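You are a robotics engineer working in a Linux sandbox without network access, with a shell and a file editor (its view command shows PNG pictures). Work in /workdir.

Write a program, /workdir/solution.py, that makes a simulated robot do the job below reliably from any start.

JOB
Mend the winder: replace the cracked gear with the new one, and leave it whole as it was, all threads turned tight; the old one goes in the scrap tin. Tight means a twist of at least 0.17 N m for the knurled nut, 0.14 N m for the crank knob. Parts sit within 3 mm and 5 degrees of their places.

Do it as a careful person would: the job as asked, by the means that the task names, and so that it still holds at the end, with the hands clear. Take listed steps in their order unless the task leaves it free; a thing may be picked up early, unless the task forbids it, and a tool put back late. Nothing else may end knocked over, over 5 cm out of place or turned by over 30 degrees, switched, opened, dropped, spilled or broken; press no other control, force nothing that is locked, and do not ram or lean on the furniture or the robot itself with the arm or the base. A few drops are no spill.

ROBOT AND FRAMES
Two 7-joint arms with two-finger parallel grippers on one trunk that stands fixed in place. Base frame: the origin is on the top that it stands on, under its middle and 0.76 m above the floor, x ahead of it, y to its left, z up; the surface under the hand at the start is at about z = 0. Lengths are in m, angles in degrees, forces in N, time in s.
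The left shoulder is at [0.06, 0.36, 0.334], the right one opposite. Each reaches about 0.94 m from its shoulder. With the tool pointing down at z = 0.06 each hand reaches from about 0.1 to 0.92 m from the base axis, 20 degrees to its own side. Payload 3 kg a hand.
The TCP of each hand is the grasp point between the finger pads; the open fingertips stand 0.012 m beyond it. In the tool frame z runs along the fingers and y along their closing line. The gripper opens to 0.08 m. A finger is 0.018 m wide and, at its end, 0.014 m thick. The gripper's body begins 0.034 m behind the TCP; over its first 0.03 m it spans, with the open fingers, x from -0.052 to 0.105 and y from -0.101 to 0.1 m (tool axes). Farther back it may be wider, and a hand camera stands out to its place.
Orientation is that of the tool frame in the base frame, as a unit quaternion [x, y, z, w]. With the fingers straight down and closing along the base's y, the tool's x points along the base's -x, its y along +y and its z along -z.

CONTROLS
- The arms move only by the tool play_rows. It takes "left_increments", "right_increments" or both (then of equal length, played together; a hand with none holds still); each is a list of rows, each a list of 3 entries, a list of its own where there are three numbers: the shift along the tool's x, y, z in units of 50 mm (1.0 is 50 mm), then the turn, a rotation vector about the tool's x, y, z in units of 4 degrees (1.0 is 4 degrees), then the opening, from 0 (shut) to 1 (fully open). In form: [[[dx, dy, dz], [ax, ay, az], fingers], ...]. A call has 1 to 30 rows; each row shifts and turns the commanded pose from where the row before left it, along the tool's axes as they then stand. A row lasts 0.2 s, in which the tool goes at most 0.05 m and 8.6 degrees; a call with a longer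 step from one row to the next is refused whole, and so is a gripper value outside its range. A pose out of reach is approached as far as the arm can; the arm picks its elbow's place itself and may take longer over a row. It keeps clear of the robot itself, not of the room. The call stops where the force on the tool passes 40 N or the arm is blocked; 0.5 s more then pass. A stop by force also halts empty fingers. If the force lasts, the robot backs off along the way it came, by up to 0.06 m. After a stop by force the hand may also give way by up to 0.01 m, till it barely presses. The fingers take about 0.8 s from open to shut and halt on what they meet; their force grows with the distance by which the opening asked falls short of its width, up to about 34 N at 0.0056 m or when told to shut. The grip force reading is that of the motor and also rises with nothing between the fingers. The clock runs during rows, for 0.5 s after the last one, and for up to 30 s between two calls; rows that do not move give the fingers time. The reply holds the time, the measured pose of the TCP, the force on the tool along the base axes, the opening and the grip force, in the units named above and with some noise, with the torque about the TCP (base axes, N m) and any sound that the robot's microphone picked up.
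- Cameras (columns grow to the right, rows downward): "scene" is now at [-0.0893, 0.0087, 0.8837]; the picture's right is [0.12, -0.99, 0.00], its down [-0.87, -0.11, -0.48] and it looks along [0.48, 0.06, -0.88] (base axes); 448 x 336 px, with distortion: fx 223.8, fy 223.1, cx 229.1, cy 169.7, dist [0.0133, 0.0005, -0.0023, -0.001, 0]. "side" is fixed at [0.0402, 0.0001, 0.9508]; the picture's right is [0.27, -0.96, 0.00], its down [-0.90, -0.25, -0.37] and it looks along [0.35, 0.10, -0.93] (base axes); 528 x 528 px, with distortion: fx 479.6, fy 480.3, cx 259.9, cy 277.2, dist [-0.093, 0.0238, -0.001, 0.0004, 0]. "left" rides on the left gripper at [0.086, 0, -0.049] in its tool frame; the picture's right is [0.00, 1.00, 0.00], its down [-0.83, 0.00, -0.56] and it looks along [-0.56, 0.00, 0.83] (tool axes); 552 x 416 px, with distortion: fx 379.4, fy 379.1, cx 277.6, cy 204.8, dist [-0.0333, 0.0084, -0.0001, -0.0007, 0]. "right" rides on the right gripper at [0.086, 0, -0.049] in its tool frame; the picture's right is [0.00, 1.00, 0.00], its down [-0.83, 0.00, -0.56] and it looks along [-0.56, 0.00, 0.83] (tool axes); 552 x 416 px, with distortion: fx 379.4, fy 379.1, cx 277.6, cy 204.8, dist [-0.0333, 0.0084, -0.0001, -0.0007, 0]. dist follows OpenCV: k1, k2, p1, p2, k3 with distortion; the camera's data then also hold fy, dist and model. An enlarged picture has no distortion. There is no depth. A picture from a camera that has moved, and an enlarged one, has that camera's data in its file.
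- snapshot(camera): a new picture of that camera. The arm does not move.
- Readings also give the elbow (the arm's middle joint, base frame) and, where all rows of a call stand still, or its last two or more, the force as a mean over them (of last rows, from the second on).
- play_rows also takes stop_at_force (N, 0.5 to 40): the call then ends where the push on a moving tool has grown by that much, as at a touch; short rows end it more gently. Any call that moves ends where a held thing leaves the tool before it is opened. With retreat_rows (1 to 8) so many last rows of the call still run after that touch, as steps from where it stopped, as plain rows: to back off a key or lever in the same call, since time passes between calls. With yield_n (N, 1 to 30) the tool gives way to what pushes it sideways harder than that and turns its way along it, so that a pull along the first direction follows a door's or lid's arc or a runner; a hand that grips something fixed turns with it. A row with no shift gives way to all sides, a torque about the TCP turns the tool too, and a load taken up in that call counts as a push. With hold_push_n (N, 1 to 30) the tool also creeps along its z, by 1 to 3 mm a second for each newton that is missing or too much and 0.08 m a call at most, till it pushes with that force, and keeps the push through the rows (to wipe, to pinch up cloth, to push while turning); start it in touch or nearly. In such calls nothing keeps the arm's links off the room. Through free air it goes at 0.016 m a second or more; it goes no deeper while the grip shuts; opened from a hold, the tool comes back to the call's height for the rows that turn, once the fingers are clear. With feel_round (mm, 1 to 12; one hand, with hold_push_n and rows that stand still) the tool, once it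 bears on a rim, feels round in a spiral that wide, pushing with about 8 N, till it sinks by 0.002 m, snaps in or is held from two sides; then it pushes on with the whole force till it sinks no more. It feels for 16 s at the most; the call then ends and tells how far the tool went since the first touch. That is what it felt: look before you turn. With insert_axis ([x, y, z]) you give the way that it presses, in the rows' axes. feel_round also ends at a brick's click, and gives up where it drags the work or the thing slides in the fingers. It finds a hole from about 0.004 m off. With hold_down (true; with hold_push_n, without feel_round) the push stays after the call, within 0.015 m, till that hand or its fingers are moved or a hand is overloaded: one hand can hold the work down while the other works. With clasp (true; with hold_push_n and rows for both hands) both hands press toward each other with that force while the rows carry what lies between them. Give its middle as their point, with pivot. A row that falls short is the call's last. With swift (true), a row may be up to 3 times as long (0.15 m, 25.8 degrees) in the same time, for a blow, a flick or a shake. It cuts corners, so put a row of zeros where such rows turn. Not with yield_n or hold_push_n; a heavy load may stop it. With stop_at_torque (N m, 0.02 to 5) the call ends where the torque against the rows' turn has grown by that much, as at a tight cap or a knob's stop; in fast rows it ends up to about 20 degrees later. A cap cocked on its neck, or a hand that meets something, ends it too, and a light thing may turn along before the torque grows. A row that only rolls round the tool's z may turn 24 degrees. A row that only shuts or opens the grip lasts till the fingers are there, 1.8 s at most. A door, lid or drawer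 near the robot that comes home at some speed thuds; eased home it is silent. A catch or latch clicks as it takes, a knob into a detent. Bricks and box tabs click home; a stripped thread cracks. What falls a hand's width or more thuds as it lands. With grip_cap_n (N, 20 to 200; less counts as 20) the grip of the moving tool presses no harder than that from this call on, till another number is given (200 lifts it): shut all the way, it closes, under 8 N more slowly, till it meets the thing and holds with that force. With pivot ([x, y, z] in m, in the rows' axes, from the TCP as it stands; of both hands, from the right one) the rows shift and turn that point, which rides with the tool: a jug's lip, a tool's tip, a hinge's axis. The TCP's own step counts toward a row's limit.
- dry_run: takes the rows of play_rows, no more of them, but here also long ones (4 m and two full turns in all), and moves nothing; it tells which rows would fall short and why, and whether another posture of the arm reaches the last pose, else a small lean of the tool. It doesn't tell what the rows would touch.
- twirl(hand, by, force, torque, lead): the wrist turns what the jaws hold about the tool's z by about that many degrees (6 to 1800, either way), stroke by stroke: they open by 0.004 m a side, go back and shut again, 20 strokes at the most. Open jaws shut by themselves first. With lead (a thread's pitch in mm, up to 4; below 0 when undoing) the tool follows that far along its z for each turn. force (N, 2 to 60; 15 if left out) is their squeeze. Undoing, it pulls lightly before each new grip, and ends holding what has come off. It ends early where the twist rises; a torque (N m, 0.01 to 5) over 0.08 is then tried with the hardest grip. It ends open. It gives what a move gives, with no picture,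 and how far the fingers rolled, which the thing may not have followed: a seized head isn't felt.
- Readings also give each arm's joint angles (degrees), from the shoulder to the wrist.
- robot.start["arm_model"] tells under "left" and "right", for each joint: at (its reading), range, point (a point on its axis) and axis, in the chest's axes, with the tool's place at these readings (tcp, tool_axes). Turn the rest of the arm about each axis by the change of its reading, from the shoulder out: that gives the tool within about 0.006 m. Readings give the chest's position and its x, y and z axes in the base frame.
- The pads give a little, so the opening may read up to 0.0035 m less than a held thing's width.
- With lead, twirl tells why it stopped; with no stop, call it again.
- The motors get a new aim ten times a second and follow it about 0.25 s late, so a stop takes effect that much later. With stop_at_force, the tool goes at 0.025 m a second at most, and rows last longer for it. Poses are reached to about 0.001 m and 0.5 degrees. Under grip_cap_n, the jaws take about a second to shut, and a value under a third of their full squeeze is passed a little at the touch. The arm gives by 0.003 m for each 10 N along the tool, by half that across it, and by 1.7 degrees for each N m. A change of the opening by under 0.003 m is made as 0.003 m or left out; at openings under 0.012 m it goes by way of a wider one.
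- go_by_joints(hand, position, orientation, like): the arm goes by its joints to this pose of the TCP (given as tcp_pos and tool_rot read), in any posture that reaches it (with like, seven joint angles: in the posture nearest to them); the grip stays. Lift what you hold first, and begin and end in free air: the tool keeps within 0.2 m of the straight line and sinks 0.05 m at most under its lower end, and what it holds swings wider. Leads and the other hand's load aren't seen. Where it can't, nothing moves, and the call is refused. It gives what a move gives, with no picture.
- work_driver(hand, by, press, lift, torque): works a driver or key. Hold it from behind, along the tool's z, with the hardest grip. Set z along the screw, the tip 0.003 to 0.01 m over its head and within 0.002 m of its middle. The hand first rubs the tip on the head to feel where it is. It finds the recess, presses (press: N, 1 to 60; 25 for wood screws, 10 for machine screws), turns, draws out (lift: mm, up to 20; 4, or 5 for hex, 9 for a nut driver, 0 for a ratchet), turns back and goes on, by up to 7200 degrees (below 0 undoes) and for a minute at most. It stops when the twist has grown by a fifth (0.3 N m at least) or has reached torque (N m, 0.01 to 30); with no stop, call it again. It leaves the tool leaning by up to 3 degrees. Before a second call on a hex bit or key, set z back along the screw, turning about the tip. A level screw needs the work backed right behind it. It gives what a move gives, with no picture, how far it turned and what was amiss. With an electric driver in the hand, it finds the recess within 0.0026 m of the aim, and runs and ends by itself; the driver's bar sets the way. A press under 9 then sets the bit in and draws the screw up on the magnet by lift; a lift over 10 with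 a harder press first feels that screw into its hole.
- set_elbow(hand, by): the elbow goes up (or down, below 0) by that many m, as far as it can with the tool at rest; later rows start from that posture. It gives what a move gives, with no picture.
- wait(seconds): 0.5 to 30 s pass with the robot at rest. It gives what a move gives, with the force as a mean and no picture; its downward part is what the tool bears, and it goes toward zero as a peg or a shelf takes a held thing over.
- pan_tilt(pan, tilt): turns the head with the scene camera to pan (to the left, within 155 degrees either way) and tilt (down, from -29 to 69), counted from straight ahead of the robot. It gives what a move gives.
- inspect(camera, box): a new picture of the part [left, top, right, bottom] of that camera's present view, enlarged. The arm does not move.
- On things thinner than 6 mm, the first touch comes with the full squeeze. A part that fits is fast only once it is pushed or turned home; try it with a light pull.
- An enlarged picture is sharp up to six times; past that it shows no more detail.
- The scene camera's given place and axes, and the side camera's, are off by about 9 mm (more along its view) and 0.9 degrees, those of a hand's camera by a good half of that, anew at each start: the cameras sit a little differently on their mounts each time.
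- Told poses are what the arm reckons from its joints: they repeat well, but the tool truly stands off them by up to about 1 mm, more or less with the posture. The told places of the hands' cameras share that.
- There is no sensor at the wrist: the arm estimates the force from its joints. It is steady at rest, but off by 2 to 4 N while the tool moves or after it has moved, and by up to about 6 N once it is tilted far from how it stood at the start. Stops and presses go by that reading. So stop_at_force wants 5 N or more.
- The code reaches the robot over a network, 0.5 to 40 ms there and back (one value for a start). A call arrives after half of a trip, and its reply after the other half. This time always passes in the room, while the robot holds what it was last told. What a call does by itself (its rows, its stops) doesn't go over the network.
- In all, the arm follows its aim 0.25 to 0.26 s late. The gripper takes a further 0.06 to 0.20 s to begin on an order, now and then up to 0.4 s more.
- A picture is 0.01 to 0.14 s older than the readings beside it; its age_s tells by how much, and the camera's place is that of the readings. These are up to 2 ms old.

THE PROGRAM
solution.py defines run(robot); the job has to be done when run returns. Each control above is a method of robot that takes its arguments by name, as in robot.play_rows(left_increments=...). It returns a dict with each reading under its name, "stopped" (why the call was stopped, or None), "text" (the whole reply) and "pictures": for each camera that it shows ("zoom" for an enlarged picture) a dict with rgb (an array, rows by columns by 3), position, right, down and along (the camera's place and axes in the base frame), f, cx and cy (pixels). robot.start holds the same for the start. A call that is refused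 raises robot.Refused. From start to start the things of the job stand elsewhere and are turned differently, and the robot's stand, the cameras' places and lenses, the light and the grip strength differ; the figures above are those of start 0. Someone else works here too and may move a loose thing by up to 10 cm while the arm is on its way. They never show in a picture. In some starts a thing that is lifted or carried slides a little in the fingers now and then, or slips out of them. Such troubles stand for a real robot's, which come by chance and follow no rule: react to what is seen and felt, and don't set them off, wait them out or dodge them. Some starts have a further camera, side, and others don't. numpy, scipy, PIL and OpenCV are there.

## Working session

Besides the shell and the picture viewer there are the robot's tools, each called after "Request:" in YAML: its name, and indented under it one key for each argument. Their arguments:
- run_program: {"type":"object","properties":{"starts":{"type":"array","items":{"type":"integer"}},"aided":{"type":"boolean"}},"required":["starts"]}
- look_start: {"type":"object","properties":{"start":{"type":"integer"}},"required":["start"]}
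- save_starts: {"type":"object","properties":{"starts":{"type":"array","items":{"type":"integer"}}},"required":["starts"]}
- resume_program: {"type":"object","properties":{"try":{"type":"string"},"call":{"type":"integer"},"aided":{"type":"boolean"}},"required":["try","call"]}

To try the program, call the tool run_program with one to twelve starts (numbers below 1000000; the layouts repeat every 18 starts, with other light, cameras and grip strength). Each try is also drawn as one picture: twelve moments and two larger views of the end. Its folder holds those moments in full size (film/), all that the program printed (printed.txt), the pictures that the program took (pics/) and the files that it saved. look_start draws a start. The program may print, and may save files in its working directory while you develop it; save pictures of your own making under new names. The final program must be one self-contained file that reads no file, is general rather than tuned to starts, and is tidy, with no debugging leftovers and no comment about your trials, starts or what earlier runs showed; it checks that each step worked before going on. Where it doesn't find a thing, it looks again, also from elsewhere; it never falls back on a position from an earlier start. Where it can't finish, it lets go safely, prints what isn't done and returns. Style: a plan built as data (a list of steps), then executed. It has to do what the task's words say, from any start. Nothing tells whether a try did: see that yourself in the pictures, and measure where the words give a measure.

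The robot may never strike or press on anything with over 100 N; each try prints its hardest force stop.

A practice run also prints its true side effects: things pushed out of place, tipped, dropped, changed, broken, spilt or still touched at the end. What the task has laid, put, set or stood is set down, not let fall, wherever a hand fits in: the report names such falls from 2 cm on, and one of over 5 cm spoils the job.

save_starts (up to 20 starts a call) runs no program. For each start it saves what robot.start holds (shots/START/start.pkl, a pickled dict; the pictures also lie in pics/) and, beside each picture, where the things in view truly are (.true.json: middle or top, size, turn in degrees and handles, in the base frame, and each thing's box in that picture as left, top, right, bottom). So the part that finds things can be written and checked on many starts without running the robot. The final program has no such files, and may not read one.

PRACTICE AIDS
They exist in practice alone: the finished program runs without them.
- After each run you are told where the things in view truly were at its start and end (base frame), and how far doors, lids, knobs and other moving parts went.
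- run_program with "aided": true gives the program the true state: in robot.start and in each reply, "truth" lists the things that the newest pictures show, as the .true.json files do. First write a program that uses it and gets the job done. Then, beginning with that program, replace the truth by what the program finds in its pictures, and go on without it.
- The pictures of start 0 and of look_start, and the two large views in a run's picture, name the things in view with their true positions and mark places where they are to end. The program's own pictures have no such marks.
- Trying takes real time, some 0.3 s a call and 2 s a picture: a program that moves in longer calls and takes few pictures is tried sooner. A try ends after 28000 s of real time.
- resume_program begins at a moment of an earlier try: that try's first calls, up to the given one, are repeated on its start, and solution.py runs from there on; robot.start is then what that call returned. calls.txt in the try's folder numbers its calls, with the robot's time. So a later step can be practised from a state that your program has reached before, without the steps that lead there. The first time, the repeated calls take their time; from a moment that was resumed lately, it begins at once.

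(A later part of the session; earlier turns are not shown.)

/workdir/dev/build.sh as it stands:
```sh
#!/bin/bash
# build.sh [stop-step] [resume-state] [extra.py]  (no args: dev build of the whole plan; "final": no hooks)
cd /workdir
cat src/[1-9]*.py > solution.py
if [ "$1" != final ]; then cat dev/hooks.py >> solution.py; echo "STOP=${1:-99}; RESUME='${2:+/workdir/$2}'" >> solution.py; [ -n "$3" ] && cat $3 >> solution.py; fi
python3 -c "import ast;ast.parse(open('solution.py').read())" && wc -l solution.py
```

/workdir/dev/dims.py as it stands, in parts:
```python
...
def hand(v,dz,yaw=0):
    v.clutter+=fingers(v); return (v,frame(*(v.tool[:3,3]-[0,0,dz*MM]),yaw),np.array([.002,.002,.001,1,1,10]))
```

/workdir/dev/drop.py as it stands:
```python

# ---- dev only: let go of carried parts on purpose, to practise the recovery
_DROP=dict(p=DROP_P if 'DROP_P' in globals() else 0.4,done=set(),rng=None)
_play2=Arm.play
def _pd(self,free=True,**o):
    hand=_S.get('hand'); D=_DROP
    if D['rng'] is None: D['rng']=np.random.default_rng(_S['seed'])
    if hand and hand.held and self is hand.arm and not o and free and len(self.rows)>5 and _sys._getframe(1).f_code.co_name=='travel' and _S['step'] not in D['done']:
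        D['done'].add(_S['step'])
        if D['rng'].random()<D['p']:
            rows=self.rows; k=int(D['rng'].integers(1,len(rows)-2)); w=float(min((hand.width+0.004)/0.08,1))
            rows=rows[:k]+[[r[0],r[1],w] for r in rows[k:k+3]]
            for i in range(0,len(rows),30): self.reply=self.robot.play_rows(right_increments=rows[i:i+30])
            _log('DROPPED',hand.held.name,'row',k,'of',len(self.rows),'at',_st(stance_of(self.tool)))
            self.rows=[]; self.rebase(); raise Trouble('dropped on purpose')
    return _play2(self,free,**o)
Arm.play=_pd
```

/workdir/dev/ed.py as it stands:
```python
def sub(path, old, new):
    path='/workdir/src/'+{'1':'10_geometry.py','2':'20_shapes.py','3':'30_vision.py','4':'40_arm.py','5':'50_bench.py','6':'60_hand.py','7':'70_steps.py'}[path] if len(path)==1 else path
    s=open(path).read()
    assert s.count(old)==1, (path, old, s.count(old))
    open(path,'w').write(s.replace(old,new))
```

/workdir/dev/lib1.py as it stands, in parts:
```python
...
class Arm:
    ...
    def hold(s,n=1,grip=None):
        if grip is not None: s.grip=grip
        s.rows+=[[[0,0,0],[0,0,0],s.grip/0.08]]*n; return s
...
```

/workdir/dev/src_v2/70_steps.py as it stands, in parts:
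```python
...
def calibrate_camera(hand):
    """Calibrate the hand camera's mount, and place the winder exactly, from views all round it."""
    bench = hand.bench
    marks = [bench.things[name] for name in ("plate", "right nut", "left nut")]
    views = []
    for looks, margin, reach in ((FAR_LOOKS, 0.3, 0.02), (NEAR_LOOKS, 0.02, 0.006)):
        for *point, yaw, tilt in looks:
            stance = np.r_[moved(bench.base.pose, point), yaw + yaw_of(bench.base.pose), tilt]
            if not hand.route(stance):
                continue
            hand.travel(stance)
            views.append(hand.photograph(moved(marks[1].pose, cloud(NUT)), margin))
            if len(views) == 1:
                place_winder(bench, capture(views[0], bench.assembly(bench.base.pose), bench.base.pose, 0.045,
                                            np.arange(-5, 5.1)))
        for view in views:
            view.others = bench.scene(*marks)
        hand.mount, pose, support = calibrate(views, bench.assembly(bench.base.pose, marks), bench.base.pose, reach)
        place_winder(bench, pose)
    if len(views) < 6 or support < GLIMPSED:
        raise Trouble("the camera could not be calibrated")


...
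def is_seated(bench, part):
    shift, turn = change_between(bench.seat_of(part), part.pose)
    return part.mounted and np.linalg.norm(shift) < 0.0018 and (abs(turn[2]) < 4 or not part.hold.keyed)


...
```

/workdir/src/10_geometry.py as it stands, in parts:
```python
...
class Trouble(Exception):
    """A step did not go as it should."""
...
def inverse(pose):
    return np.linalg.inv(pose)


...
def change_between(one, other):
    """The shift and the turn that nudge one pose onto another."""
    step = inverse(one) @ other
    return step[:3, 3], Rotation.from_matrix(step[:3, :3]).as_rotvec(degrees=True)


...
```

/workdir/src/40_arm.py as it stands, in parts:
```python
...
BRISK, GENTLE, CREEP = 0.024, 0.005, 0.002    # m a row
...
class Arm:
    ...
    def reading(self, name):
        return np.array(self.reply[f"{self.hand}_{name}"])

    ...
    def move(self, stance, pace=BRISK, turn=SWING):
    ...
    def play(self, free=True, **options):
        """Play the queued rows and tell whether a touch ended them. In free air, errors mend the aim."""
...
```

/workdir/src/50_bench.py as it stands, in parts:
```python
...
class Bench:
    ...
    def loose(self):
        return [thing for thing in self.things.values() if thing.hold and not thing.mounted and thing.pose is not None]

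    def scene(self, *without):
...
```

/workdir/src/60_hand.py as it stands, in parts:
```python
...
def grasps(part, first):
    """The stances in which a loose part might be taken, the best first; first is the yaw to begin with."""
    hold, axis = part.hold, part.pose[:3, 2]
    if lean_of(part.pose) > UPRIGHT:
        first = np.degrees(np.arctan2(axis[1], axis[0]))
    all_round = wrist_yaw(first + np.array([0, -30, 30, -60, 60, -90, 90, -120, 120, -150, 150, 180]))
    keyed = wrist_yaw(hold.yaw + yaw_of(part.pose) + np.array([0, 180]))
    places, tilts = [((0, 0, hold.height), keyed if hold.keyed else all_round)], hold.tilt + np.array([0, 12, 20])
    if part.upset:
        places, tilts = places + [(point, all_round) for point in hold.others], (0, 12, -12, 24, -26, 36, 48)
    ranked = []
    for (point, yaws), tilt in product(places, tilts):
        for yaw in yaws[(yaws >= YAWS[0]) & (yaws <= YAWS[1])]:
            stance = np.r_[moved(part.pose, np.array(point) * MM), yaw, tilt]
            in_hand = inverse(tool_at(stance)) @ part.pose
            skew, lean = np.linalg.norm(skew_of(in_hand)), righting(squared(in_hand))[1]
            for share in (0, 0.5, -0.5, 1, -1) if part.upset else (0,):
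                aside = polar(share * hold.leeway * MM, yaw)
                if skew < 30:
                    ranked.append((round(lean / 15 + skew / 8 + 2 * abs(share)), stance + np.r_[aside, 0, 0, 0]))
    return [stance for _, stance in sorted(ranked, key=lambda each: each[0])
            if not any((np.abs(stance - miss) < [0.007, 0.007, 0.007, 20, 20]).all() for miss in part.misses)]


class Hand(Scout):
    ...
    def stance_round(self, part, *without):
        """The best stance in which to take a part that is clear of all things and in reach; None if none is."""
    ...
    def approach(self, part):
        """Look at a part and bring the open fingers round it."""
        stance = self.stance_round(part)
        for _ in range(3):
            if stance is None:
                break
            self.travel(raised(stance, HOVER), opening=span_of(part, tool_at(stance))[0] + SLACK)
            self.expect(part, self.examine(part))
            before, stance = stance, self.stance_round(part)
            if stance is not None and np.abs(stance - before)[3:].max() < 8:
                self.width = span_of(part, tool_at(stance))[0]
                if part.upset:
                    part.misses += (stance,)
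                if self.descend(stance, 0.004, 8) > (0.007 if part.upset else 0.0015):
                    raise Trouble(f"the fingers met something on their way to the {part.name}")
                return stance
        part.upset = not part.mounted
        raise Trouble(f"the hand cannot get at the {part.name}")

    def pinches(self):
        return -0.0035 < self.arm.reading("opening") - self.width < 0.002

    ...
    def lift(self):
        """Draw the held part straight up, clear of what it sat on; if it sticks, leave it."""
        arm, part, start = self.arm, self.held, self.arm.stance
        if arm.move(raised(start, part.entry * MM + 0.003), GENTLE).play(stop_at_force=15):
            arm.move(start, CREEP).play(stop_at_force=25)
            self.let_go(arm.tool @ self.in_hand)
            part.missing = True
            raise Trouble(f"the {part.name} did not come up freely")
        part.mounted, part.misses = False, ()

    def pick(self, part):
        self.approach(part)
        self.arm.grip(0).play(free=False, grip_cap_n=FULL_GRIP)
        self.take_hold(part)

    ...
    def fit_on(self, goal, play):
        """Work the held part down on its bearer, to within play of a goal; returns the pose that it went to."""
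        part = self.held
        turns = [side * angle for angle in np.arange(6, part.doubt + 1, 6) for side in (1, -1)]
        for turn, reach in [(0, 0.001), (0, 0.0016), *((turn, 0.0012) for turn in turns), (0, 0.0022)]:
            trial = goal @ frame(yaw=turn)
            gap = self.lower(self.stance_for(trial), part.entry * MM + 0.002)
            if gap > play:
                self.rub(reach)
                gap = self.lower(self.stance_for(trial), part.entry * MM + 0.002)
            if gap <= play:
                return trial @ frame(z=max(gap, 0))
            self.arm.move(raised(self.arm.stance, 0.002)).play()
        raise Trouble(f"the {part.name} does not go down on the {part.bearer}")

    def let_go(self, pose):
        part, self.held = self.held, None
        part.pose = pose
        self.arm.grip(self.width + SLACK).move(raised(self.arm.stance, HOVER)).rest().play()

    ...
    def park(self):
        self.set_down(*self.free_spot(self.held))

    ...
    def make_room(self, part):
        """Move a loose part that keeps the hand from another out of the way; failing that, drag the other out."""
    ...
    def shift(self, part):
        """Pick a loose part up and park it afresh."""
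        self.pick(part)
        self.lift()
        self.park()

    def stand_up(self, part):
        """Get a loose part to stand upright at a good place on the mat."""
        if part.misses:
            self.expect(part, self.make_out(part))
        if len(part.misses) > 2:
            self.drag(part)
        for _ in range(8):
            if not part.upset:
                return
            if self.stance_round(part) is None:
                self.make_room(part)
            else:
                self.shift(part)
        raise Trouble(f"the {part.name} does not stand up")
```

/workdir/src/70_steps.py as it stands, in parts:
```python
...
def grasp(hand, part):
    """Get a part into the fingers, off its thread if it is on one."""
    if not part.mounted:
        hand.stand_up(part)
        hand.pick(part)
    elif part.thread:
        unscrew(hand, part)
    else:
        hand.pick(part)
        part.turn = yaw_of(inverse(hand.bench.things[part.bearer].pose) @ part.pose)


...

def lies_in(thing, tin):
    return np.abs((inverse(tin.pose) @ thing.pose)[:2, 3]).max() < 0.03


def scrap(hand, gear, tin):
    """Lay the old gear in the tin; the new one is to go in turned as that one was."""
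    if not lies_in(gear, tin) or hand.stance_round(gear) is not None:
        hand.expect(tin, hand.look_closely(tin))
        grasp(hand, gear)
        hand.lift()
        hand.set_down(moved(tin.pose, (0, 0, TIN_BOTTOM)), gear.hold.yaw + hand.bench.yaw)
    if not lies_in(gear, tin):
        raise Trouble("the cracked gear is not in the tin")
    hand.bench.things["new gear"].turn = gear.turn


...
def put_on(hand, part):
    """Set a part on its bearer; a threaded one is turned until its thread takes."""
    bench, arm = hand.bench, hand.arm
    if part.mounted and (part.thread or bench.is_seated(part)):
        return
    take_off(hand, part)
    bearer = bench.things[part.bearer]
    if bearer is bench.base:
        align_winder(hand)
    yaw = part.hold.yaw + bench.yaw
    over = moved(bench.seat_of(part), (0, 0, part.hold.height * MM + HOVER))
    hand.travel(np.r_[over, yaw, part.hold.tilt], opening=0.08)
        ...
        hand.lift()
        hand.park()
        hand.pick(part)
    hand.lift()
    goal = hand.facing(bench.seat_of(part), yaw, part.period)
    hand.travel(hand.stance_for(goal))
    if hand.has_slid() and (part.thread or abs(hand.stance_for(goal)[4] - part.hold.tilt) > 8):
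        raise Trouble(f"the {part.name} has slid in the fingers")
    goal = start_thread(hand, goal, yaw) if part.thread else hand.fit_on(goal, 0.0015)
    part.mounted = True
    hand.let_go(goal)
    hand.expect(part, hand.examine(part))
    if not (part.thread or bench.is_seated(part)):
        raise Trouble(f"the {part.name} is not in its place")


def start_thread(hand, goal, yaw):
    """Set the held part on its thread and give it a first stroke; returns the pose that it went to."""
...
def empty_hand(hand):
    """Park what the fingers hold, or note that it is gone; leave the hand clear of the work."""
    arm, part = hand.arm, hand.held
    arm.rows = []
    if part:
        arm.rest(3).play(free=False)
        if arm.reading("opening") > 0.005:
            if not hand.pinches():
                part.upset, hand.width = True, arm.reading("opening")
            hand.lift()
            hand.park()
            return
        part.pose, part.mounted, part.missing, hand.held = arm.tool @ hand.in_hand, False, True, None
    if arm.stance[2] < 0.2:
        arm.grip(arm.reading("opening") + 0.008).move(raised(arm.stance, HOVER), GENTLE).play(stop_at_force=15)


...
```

View /workdir/runs/030_start2/film.png

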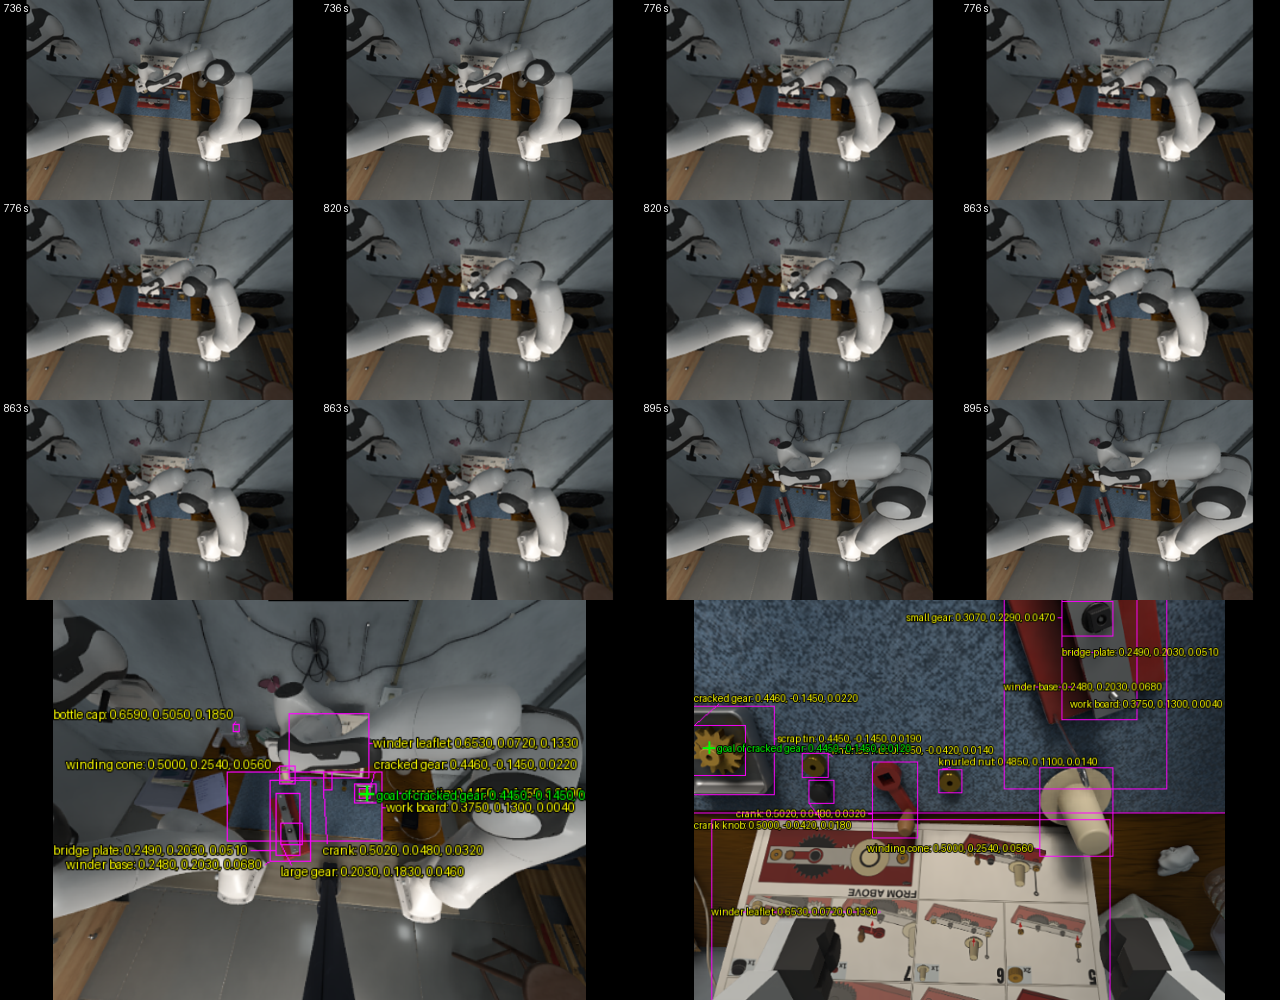

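```bash
cd /workdir && cat > /tmp/e7.py <<'EOF'
exec(open('/workdir/dev/ed.py').read())
sub('6',"keyed if hold.keyed else all_round)], hold.tilt + np.array([0, 12, 20])","keyed if hold.keyed else all_round)], [hold.tilt]")
sub('6','''        """Get a loose part to stand upright at a good place on the mat."""''','''        """Get a loose part to stand upright on the mat, where it can be taken by its proper hold."""''')
sub('6','''            if not part.upset:
                return
            if self.stance_round(part) is None:
                self.make_room(part)
            else:
                self.shift(part)
''','''            free = self.stance_round(part) is not None
            if not part.upset:
                part.upset = not free
                if free:
                    return
            elif free:
                self.shift(part)
            else:
                self.make_room(part)
''')
sub('6','''        part.upset = not part.mounted
        raise Trouble(f"the hand cannot get at''','''        raise Trouble(f"the hand cannot get at''')
sub('5','''        return [thing for thing in self.things.values() if thing.hold and not thing.mounted and thing.pose is not None]
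''','''        return [thing for thing in self.things.values() if thing.hold and not (thing.mounted or self.in_tin(thing))]

    def in_tin(self, thing):
        return np.abs(change_between(self.things["tin"].pose, thing.pose)[0][:2]).max() < 0.03
''')
sub('7','''def lies_in(thing, tin):
    return np.abs((inverse(tin.pose) @ thing.pose)[:2, 3]).max() < 0.03


''','')
sub('7','''    if not lies_in(gear, tin) or hand.stance_round(gear) is not None:
''','''    bench = hand.bench
    if not bench.in_tin(gear) or hand.stance_round(gear) is not None:
''')
sub('7','gear.hold.yaw + hand.bench.yaw)\n    if not lies_in(gear, tin):','gear.hold.yaw + bench.yaw)\n    if not bench.in_tin(gear):')
sub('7','hand.bench.things["new gear"].turn','bench.things["new gear"].turn')
sub('7','''    hand.pick(part)
    if abs(arm.stance[4] - part.hold.tilt) > 3:
        hand.lift()
        hand.park()
        hand.pick(part)
    hand.lift()
''','''    hand.pick(part)
    hand.lift()
''')
sub('7','''    bench, arm = hand.bench, hand.arm
    if part.mounted and (part.thread or bench.is_seated(part)):''','''    bench = hand.bench
    if part.mounted and (part.thread or bench.is_seated(part)):''')
sub('7','''    goal = start_thread(hand, goal, yaw) if part.thread else hand.fit_on(goal, 0.0015)
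    part.mounted = True
    hand.let_go(goal)
''','''    hand.let_go(start_thread(hand, goal, yaw) if part.thread else hand.fit_on(goal, 0.0015))
''')
sub('6','''            if gap <= play:
                return trial''','''            if gap <= play:
                part.mounted = True
                return trial''')
sub('7','''        if arm.reading("opening") > 0.005:
            if not hand.pinches():''','''        if arm.reading("opening") > 0.005 and not part.mounted:
            if not hand.pinches():''')
sub('7','''        part.pose, part.mounted, part.missing, hand.held = arm.tool @ hand.in_hand, False, True, None
''','''        part.pose, part.missing, hand.held = arm.tool @ hand.in_hand, True, None
''')
sub('7','"""Park what the fingers hold, or note that it is gone; leave the hand clear of the work."""','"""Park what the fingers hold, unless it is gone or sits on the winder; leave the hand clear of the work."""')
sub('6','''            arm.move(start, CREEP).play(stop_at_force=25)
            self.let_go(arm.tool @ self.in_hand)
            part.missing = True
''','''            arm.move(start, CREEP).play(stop_at_force=25)
            self.let_go(arm.tool @ self.in_hand)
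            part.missing = True
''')
EOF
python3 /tmp/e7.py; sed -n '/^def empty_hand/,/^def attempt/p' src/70_steps.py; sed -n '/def lift/,/def pick/p' src/60_hand.py
```

```text
def empty_hand(hand):
    """Park what the fingers hold, unless it is gone or sits on the winder; leave the hand clear of the work."""
    arm, part = hand.arm, hand.held
    arm.rows = []
    if part:
        arm.rest(3).play(free=False)
        if arm.reading("opening") > 0.005 and not part.mounted:
            if not hand.pinches():
                part.upset, hand.width = True, arm.reading("opening")
            hand.lift()
            hand.park()
            return
        part.pose, part.missing, hand.held = arm.tool @ hand.in_hand, True, None
    if arm.stance[2] < 0.2:
        arm.grip(arm.reading("opening") + 0.008).move(raised(arm.stance, HOVER), GENTLE).play(stop_at_force=15)


def attempt(hand, step):
        def lifted(corners):
            way = []
            for leg in zip(corners, corners[1:]):
                path = [leg[0], *between(*leg, 0.01, 6)]
                height = max(relief.depth(moved(tool_at(at_height(each, 0)), body)) for each in path)
                way += [at_height(corner, max(corner[2], height)) for corner in leg]
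            return way

        depth = bench.relief(0.004, 0.022, self.held).depth(moved(tool_at(goal), self.body(width or opening)))
        end = raised(goal, max(depth + 0.008, 0))
        low, outward = min(start[2], goal[2]), [0.1, 0, 0, 0, 0]
        swung, shifted = np.r_[start[:2], low, goal[3:]], np.r_[goal[:2], low, start[3:]]
        out, back = at_height(start, low) + outward, at_height(goal, low) + outward
        for choices in ([[], [swung], [shifted]], [[out], [back], [(out + back) / 2], [out, back]]):
            ways = [lifted([start, *corners, goal]) for corners in choices]
            for way in sorted(ways, key=lambda way: max(corner[2] for corner in way) + 0.002 * len(way)):
                if self.arm.reaches(*way, end, *then):
                    return [*way, end]
        return None

    def travel(self, *goals, opening=None):
        """Go to the first of some stances that there is a way to."""
        opening = opening or self.arm.opening
        corners = next(filter(None, (self.route(goal, opening=opening) for goal in goals)), None)
        if corners is None:
            raise OutOfReach("the arm finds no way")
        self.arm.move(corners[0])
        self.arm.opening = opening
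        for corner in corners[1:]:
            if not np.allclose(corner, self.arm.stance):
                self.arm.move(corner)
        self.arm.rest().play()

    def untwist(self):
        """Work close to the trunk can wind the shoulder round; unwind it, high over the winder."""
        if abs(self.arm.reading("joint angles")[2]) > 70:
            self.travel(np.r_[self.bench.base.pose[:2, 3] + [0.02, -0.15], 0.36, 60, 0])
            self.arm.go_like(self.arm.stance, EASY_POSTURE)

    def descend(self, stance, slow, force, beyond=0.0):
        """Go straight down to a stance or beyond, creeping from slow above it; tells how far above a touch came."""
        arm = self.arm
        arm.move(at_height(stance, arm.stance[2]))
        arm.move(at_height(stance, min(arm.stance[2], stance[2] + slow)), GENTLE).move(raised(stance, -beyond), CREEP)
        arm.play(stop_at_force=force)
        return arm.height - stance[2]

    def photograph(self, points=None, margin=0.0):
        """A picture of all that the camera sees, or enlarged on some points and a margin round them."""
        tool, size = self.arm.tool, np.array(self.camera.rgb.shape[1::-1])
        middle, half = size / 2, size / 2
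        if points is not None:
            corners = (points[::5, None] + lattice([-margin, margin], [-margin, margin], [0])).reshape(-1, 3)
            pixels = np.clip(self.camera.pixels(corners, tool @ self.mount), 0, size)
            half = size * np.clip((np.ptp(pixels, axis=0) / size).max(), 1 / 6, 1) / 2
            middle = np.clip(middle_of(pixels), half, size - half)
        box = [int(each) for each in np.r_[middle - half, middle + half]]
        picture = self.robot.inspect(camera="right", box=box)["pictures"]["zoom"]
        return View(picture, tool, self.mount, fingers(self.arm.reading("opening") + MM))

    def register(self, view, origin, reach, *without):
        """Measure where the winder stands by now, and from afar how it is turned; tells whether it was seen."""
        bench, pose = self.bench, origin
        freedom = np.array([0.02, 0.02, 0.0001, 0.02, 0.02, 0.5 if reach > 0.012 else 0.02])
        firm = [thing for thing in bench.mounted() if thing not in without]
        view.others, whole = bench.scene(*firm), bench.assembly(origin, firm)
        while reach > 0.012:
            pose, reach = capture(view, whole, pose, reach, np.linspace(-200, 200, 13) * reach), reach / 5
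        pose, support = refine([view], whole, capture(view, whole, pose, reach), freedom)
        if support >= GLIMPSED:
            bench.shift_winder(pose @ inverse(origin))
        return support >= GLIMPSED

    def examine(self, thing, reach=0.006):
        """Measure a thing's pose afresh, and the winder's if it sits on that; tells whether it is there."""
        bench, shape = self.bench, thing.shape
        view = self.photograph(moved(thing.pose, cloud(shape)), max(0.012, 0.03 - radius_of(shape)))
        if thing is bench.base:
            return self.register(view, thing.pose, reach)
        if thing.mounted and self.register(view, thing.pose, reach, thing):
            reach = 0.003
        view.others = bench.scene(thing)
        if thing.upset:
            pose, freedom = capture(view, shape, thing.pose, 0.003), freedom_of(shape, 0.0005, 0.0005, 1)
        elif thing.mounted and thing.thread:
            pose = capture(view, shape, bench.seat_of(thing) @ frame(z=0.005), 0.006, ways=[UP])
            freedom = freedom_of(shape, 0.00003, 0.01)
        else:
            turns = turns_within(shape, min(thing.period / 2, 0.6 / radius_of(shape)), 1.5 * MM)
            pose = capture(view, shape, thing.pose, reach, turns)
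            freedom = freedom_of(shape, upright=0.0003 if thing.mounted or thing.soft else 0.00005, lean=thing.wobble)
        pose, support = refine([view], shape, pose, freedom, (3, 2, *SPANS) if thing.soft else SPANS)
        if support < BORNE_OUT:
            return False
        thing.tints = [*thing.tints[-60:], *view.tints_of(shape, pose)]
        if not (thing.mounted or thing.upset):
            pose[2, 3] = thing.pose[2, 3]
        thing.pose = pose if thing.upset or thing.wobble > 1 else frame(*place_of(pose), yaw_of(pose))
        return True

    def hover_over(self, thing, *yaws):
        """Go to where the camera sees a loose thing well, at the first of some yaws that is in reach."""
        points = moved(thing.pose, cloud(thing.shape))
        over = np.r_[middle_of(points)[:2], points[:, 2].max() + max(HOVER, 1.2 * radius_of(thing.shape))]
        self.travel(*[np.r_[over, wrist_yaw(yaw), tilt] for tilt in (0, 20) for yaw in yaws], opening=0.08)

    def make_out(self, part):
        """Fit a part that may lie in any way near its pose to views from three sides; tells whether it is there."""
        bench, points, views = self.bench, moved(part.pose, cloud(part.shape)), []
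        for yaw in sorted((0, 105, 210), key=lambda yaw: abs(yaw - self.arm.stance[3])):
            with suppress(OutOfReach):
                self.hover_over(part, yaw, yaw + 30, yaw - 30)
                views.append(self.photograph(points, 0.025))
                views[-1].others = bench.scene(part)
        if not views:
            return False
        found = scan(views, part, (frame(*middle_of(points)), (0.02, 0.02, 0.008)), bench.ground(part))
        poses = [part.pose, *(pose for pose, _ in found)]
        if bench.off_seat(part)[0] < 0.015:
            poses.append(bench.seat_of(part))
        pose, support = polish(views, part, poses)
        if support >= BORNE_OUT:
            part.pose = pose
            bench.settle_on_bearer(part)
        return support >= BORNE_OUT

    def look_closely(self, thing, yaw=0):
        """Measure a loose thing's pose from above it; tells whether it is there."""
        if thing.upset:
            return self.make_out(thing)
        with suppress(OutOfReach):
            self.hover_over(thing, yaw, yaw + 60, yaw - 60, yaw + 180)
            return self.examine(thing, 0.012)
        return False

    def expect(self, thing, seen):
        if not seen:
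            thing.missing = True
            raise Trouble(f"the {thing.name} is not to be seen where it should be")

    def sightings(self, thing, last):
        """Rough poses of a thing, each with a yaw to look from: below its last pose, then all over the bench."""
        bench, ground, nearest = self.bench, self.bench.ground(thing), -self.bench.mat_half[1]
        if last is not None:
            points, nearest = moved(last, cloud(thing.shape)), moved(inverse(bench.mat), place_of(last))[1]
            yield frame(z=min((ground(points) - points[:, 2]).max(), 0)) @ last, 0
        area = bench.mat @ frame(x=-0.04), np.r_[bench.mat_half + [0.06, 0.1], 0]
        for yaw, ahead in ((90, 0.05), (0, 0.0), (180, 0.0)):
            for along in sorted(np.linspace(-0.7, 0.7, 4) * bench.mat_half[1], key=lambda each: abs(each - nearest)):
                with suppress(OutOfReach):
                    self.travel(np.r_[moved(bench.mat, (0.02, along - ahead, 0.23)), yaw + bench.yaw, 20], opening=0.08)
                    view = self.photograph()
                    view.others = bench.scene(thing)
                    found = [(pose, merit) for pose, merit in scan([view], thing, area, ground) if merit > PROMISING
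                             and within([bench.backdrop()], moved(pose, cloud(thing.shape))).mean() < 0.05]
                    yield from ((pose, yaw) for pose, _ in best_of(found, 2))

    def search(self, thing):
        """Find a thing that is missing."""
        bench = self.bench
        if thing.mounted:
            self.travel(np.r_[moved(bench.base.pose, (0, 0, 0.3)), bench.yaw, 0], opening=0.08)
            thing.missing = not self.register(self.photograph(), bench.base.pose, 0.1)
            if thing.missing:
                raise Trouble("the winder is nowhere to be seen")
            if not thing.hold:
                return
        last, upset = thing.pose, thing.pose is not None and thing.hold is not None
        thing.mounted, thing.upset, thing.missing = False, upset, True
        for pose, yaw in self.sightings(thing, last):
            thing.pose = pose
            if self.look_closely(thing, yaw):
                thing.missing = False
                return
            thing.pose = last
        raise Trouble(f"the {thing.name} is nowhere to be seen")


# ---------------------------------------------------------------- handling

PADS = lattice(np.linspace(-9, 9, 7), np.arange(-40, 40.1, 0.25), np.linspace(-8, 12, 6)) * MM
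SLIDE_FREEDOM = np.array([0.003, 0.0003, 0.005, 1, 5, 5])


def span_of(part, tool):
    """The width of a part between the pads, and how far its middle lies off theirs."""
    across = PADS[within([(part.shape, part.pose)], moved(tool, PADS)), 1]
    low, high = across.min(initial=0), across.max(initial=0)
    return high - low, (low + high) / 2


def skew_of(in_hand):
    """The turn by which flat jaws bring a part's axis square to their closing line, or along it."""
    axis = in_hand[:3, 2]
    goal = axis * ([0, 1, 0] if abs(axis[1]) > 0.7 else [1, 0, 1])
    return np.degrees(np.cross(axis, goal) / np.linalg.norm(goal))


def squared(in_hand):
    pinch = frame(z=PINCH)
    return turned(pinch, skew_of(in_hand)) @ inverse(pinch) @ in_hand


def righting(in_hand):
    """The hand's tilt that brings a held part most nearly upright, and the lean that is left."""
    tilt = np.clip(np.degrees(np.arctan2(in_hand[0, 2], -in_hand[2, 2])), *TILTS)
    return tilt, lean_of(tool_at(np.r_[0, 0, 0, 0, tilt]) @ in_hand)


def brushes(part, body):
    """Whether some points of the hand meet a part as they come straight down to where they are."""
    points = moved(part.pose, cloud(part.shape))
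    body = body[((body < points.max(0)) & (body > points.min(0) - UP)).all(1)]
    path = body[:, None] + np.arange(0, np.ptp(points[:, 2]), 0.002)[:, None] * UP
    return within([(part.shape, part.pose)], path.reshape(-1, 3)).any()


def top_of(part, point):
    """The height of a part's top round a point."""
    column = point + lattice([-6, 0, 6], [-6, 0, 6], np.arange(-20, 60)) * MM
    return column[within([(part.shape, part.pose)], column), 2].max(initial=point[2])


def grasps(part, first):
    """The stances in which a loose part might be taken, the best first; first is the yaw to begin with."""
    hold, axis = part.hold, part.pose[:3, 2]
    if lean_of(part.pose) > UPRIGHT:
        first = np.degrees(np.arctan2(axis[1], axis[0]))
    all_round = wrist_yaw(first + np.array([0, -30, 30, -60, 60, -90, 90, -120, 120, -150, 150, 180]))
    keyed = wrist_yaw(hold.yaw + yaw_of(part.pose) + np.array([0, 180]))
    places, tilts = [((0, 0, hold.height), keyed if hold.keyed else all_round)], [hold.tilt]
    if part.upset:
        places, tilts = places + [(point, all_round) for point in hold.others], (0, 12, -12, 24, -26, 36, 48)
    ranked = []
    for (point, yaws), tilt in product(places, tilts):
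        for yaw in yaws[(yaws >= YAWS[0]) & (yaws <= YAWS[1])]:
            stance = np.r_[moved(part.pose, np.array(point) * MM), yaw, tilt]
            in_hand = inverse(tool_at(stance)) @ part.pose
            skew, lean = np.linalg.norm(skew_of(in_hand)), righting(squared(in_hand))[1]
            for share in (0, 0.5, -0.5, 1, -1) if part.upset else (0,):
                aside = polar(share * hold.leeway * MM, yaw)
                if skew < 30:
                    ranked.append((round(lean / 15 + skew / 8 + 2 * abs(share)), stance + np.r_[aside, 0, 0, 0]))
    return [stance for _, stance in sorted(ranked, key=lambda each: each[0])
            if not any((np.abs(stance - miss) < [0.007, 0.007, 0.007, 20, 20]).all() for miss in part.misses)]


class Hand(Scout):
    """The right hand as it takes parts and puts them down."""

    as_seen = None

    def stance_round(self, part, *without):
        """The best stance in which to take a part that is clear of all things and in reach; None if none is."""
        bench, hold = self.bench, part.hold
        if part.mounted:
            yaw = hold.yaw + (yaw_of(part.pose) if hold.keyed else bench.yaw)
            return np.r_[moved(part.pose, (0, 0, hold.height * MM)), yaw, hold.tilt]
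        floor, unreached = min(moved(part.pose, cloud(part.shape))[:, 2].min() - bench.floor, 0), []
        reliefs = [bench.relief(margin, floor, part, *without) for margin in (0.003, 0.001)]
        for relief, stance in product(reliefs, grasps(part, part.spot[2] + bench.yaw)):
            opening = span_of(part, tool_at(stance))[0] + SLACK
            body = moved(tool_at(stance), hand_points(opening))
            rise = max(relief.depth(body) + 0.0005, 0)
            stance, posture = raised(stance, rise), tuple(stance[3:])
            if opening > 0.08 or rise > (0.0035 if part.upset else 0.0006) or posture in unreached:
                continue
            if span_of(part, tool_at(raised(stance, 0.002)))[0] > 0.006 and not brushes(part, body + UP * rise):
                if self.route(raised(stance, HOVER), stance):
                    return stance
                unreached.append(posture)
        return None

    def approach(self, part):
        """Look at a part and bring the open fingers round it."""
        stance = self.stance_round(part)
        for _ in range(3):
            if stance is None:
                break
            self.travel(raised(stance, HOVER), opening=span_of(part, tool_at(stance))[0] + SLACK)
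            self.expect(part, self.examine(part))
            before, stance = stance, self.stance_round(part)
            if stance is not None and np.abs(stance - before)[3:].max() < 8:
                self.width = span_of(part, tool_at(stance))[0]
                if part.upset:
                    part.misses += (stance,)
                if self.descend(stance, 0.004, 8) > (0.007 if part.upset else 0.0015):
                    raise Trouble(f"the fingers met something on their way to the {part.name}")
                return stance
        raise Trouble(f"the hand cannot get at the {part.name}")

    def pinches(self):
        return -0.0035 < self.arm.reading("opening") - self.width < 0.002

    def view_of_held(self, part, guess):
        return self.photograph(moved(self.arm.tool @ guess, cloud(part.shape)), 0.008)

    def gauge(self, view, part, guess):
        """The pose of a part between the fingers, in the tool's frame, and its support."""
        pinch = frame(z=PINCH)
        shape = [Placed(part.shape, inverse(pinch) @ guess)]
        pose = capture(view, shape, view.tool @ pinch, 0.006, ways=view.tool[:3, [0, 2]].T)
        spin = 0.001 if is_round(part.shape) else 1
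        pose, support = refine([view], shape, pose, SLIDE_FREEDOM * [1, 1, 1, 1, 1, spin])
        return inverse(view.tool) @ pose @ inverse(pinch) @ guess, support

    def take_hold(self, part):
        """Note how a part sits in the shut fingers."""
        tool = self.arm.tool
        if part.upset and abs(self.arm.reading("opening") - self.width) < 0.006:
            self.width = self.arm.reading("opening")
        if not self.pinches():
            raise Trouble(f"the fingers did not shut on the {part.name}")
        in_hand = squared(frame(y=-span_of(part, tool)[1]) @ inverse(tool) @ part.pose)
        self.as_seen = self.gauge(self.view_of_held(part, in_hand), part, in_hand)[0]
        self.held, self.in_hand = part, in_hand @ frame(yaw=yaw_of(inverse(in_hand) @ self.as_seen))

    def has_slid(self):
        """Look whether the held part has slid in the fingers, and note how it sits by now."""
        part = self.held
        if not self.pinches():
            raise Trouble(f"the {part.name} has slipped")
        view = self.view_of_held(part, self.as_seen)
        seen, support = self.gauge(view, part, self.as_seen)
        shift, turn = map(np.linalg.norm, change_between(self.as_seen, seen))
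        if support_of([view], part.shape, view.tool @ self.as_seen) > support - 0.05 or (shift < 0.0008 and turn < 1):
            return False
        self.in_hand, self.as_seen = self.in_hand @ inverse(self.as_seen) @ seen, seen
        return True

    def lift(self):
        """Draw the held part straight up, clear of what it sat on; if it sticks, leave it."""
        arm, part, start = self.arm, self.held, self.arm.stance
        if arm.move(raised(start, part.entry * MM + 0.003), GENTLE).play(stop_at_force=15):
            arm.move(start, CREEP).play(stop_at_force=25)
            self.let_go(arm.tool @ self.in_hand)
            part.missing = True
            raise Trouble(f"the {part.name} did not come up freely")
        part.mounted, part.misses = False, ()

    def pick(self, part):
```

```bash
cd /workdir && rm -rf dev/src_v4 && cp -r src dev/src_v4 && dev/build.sh 99 "" dev/drop.py
```

```text
1987 solution.py
```

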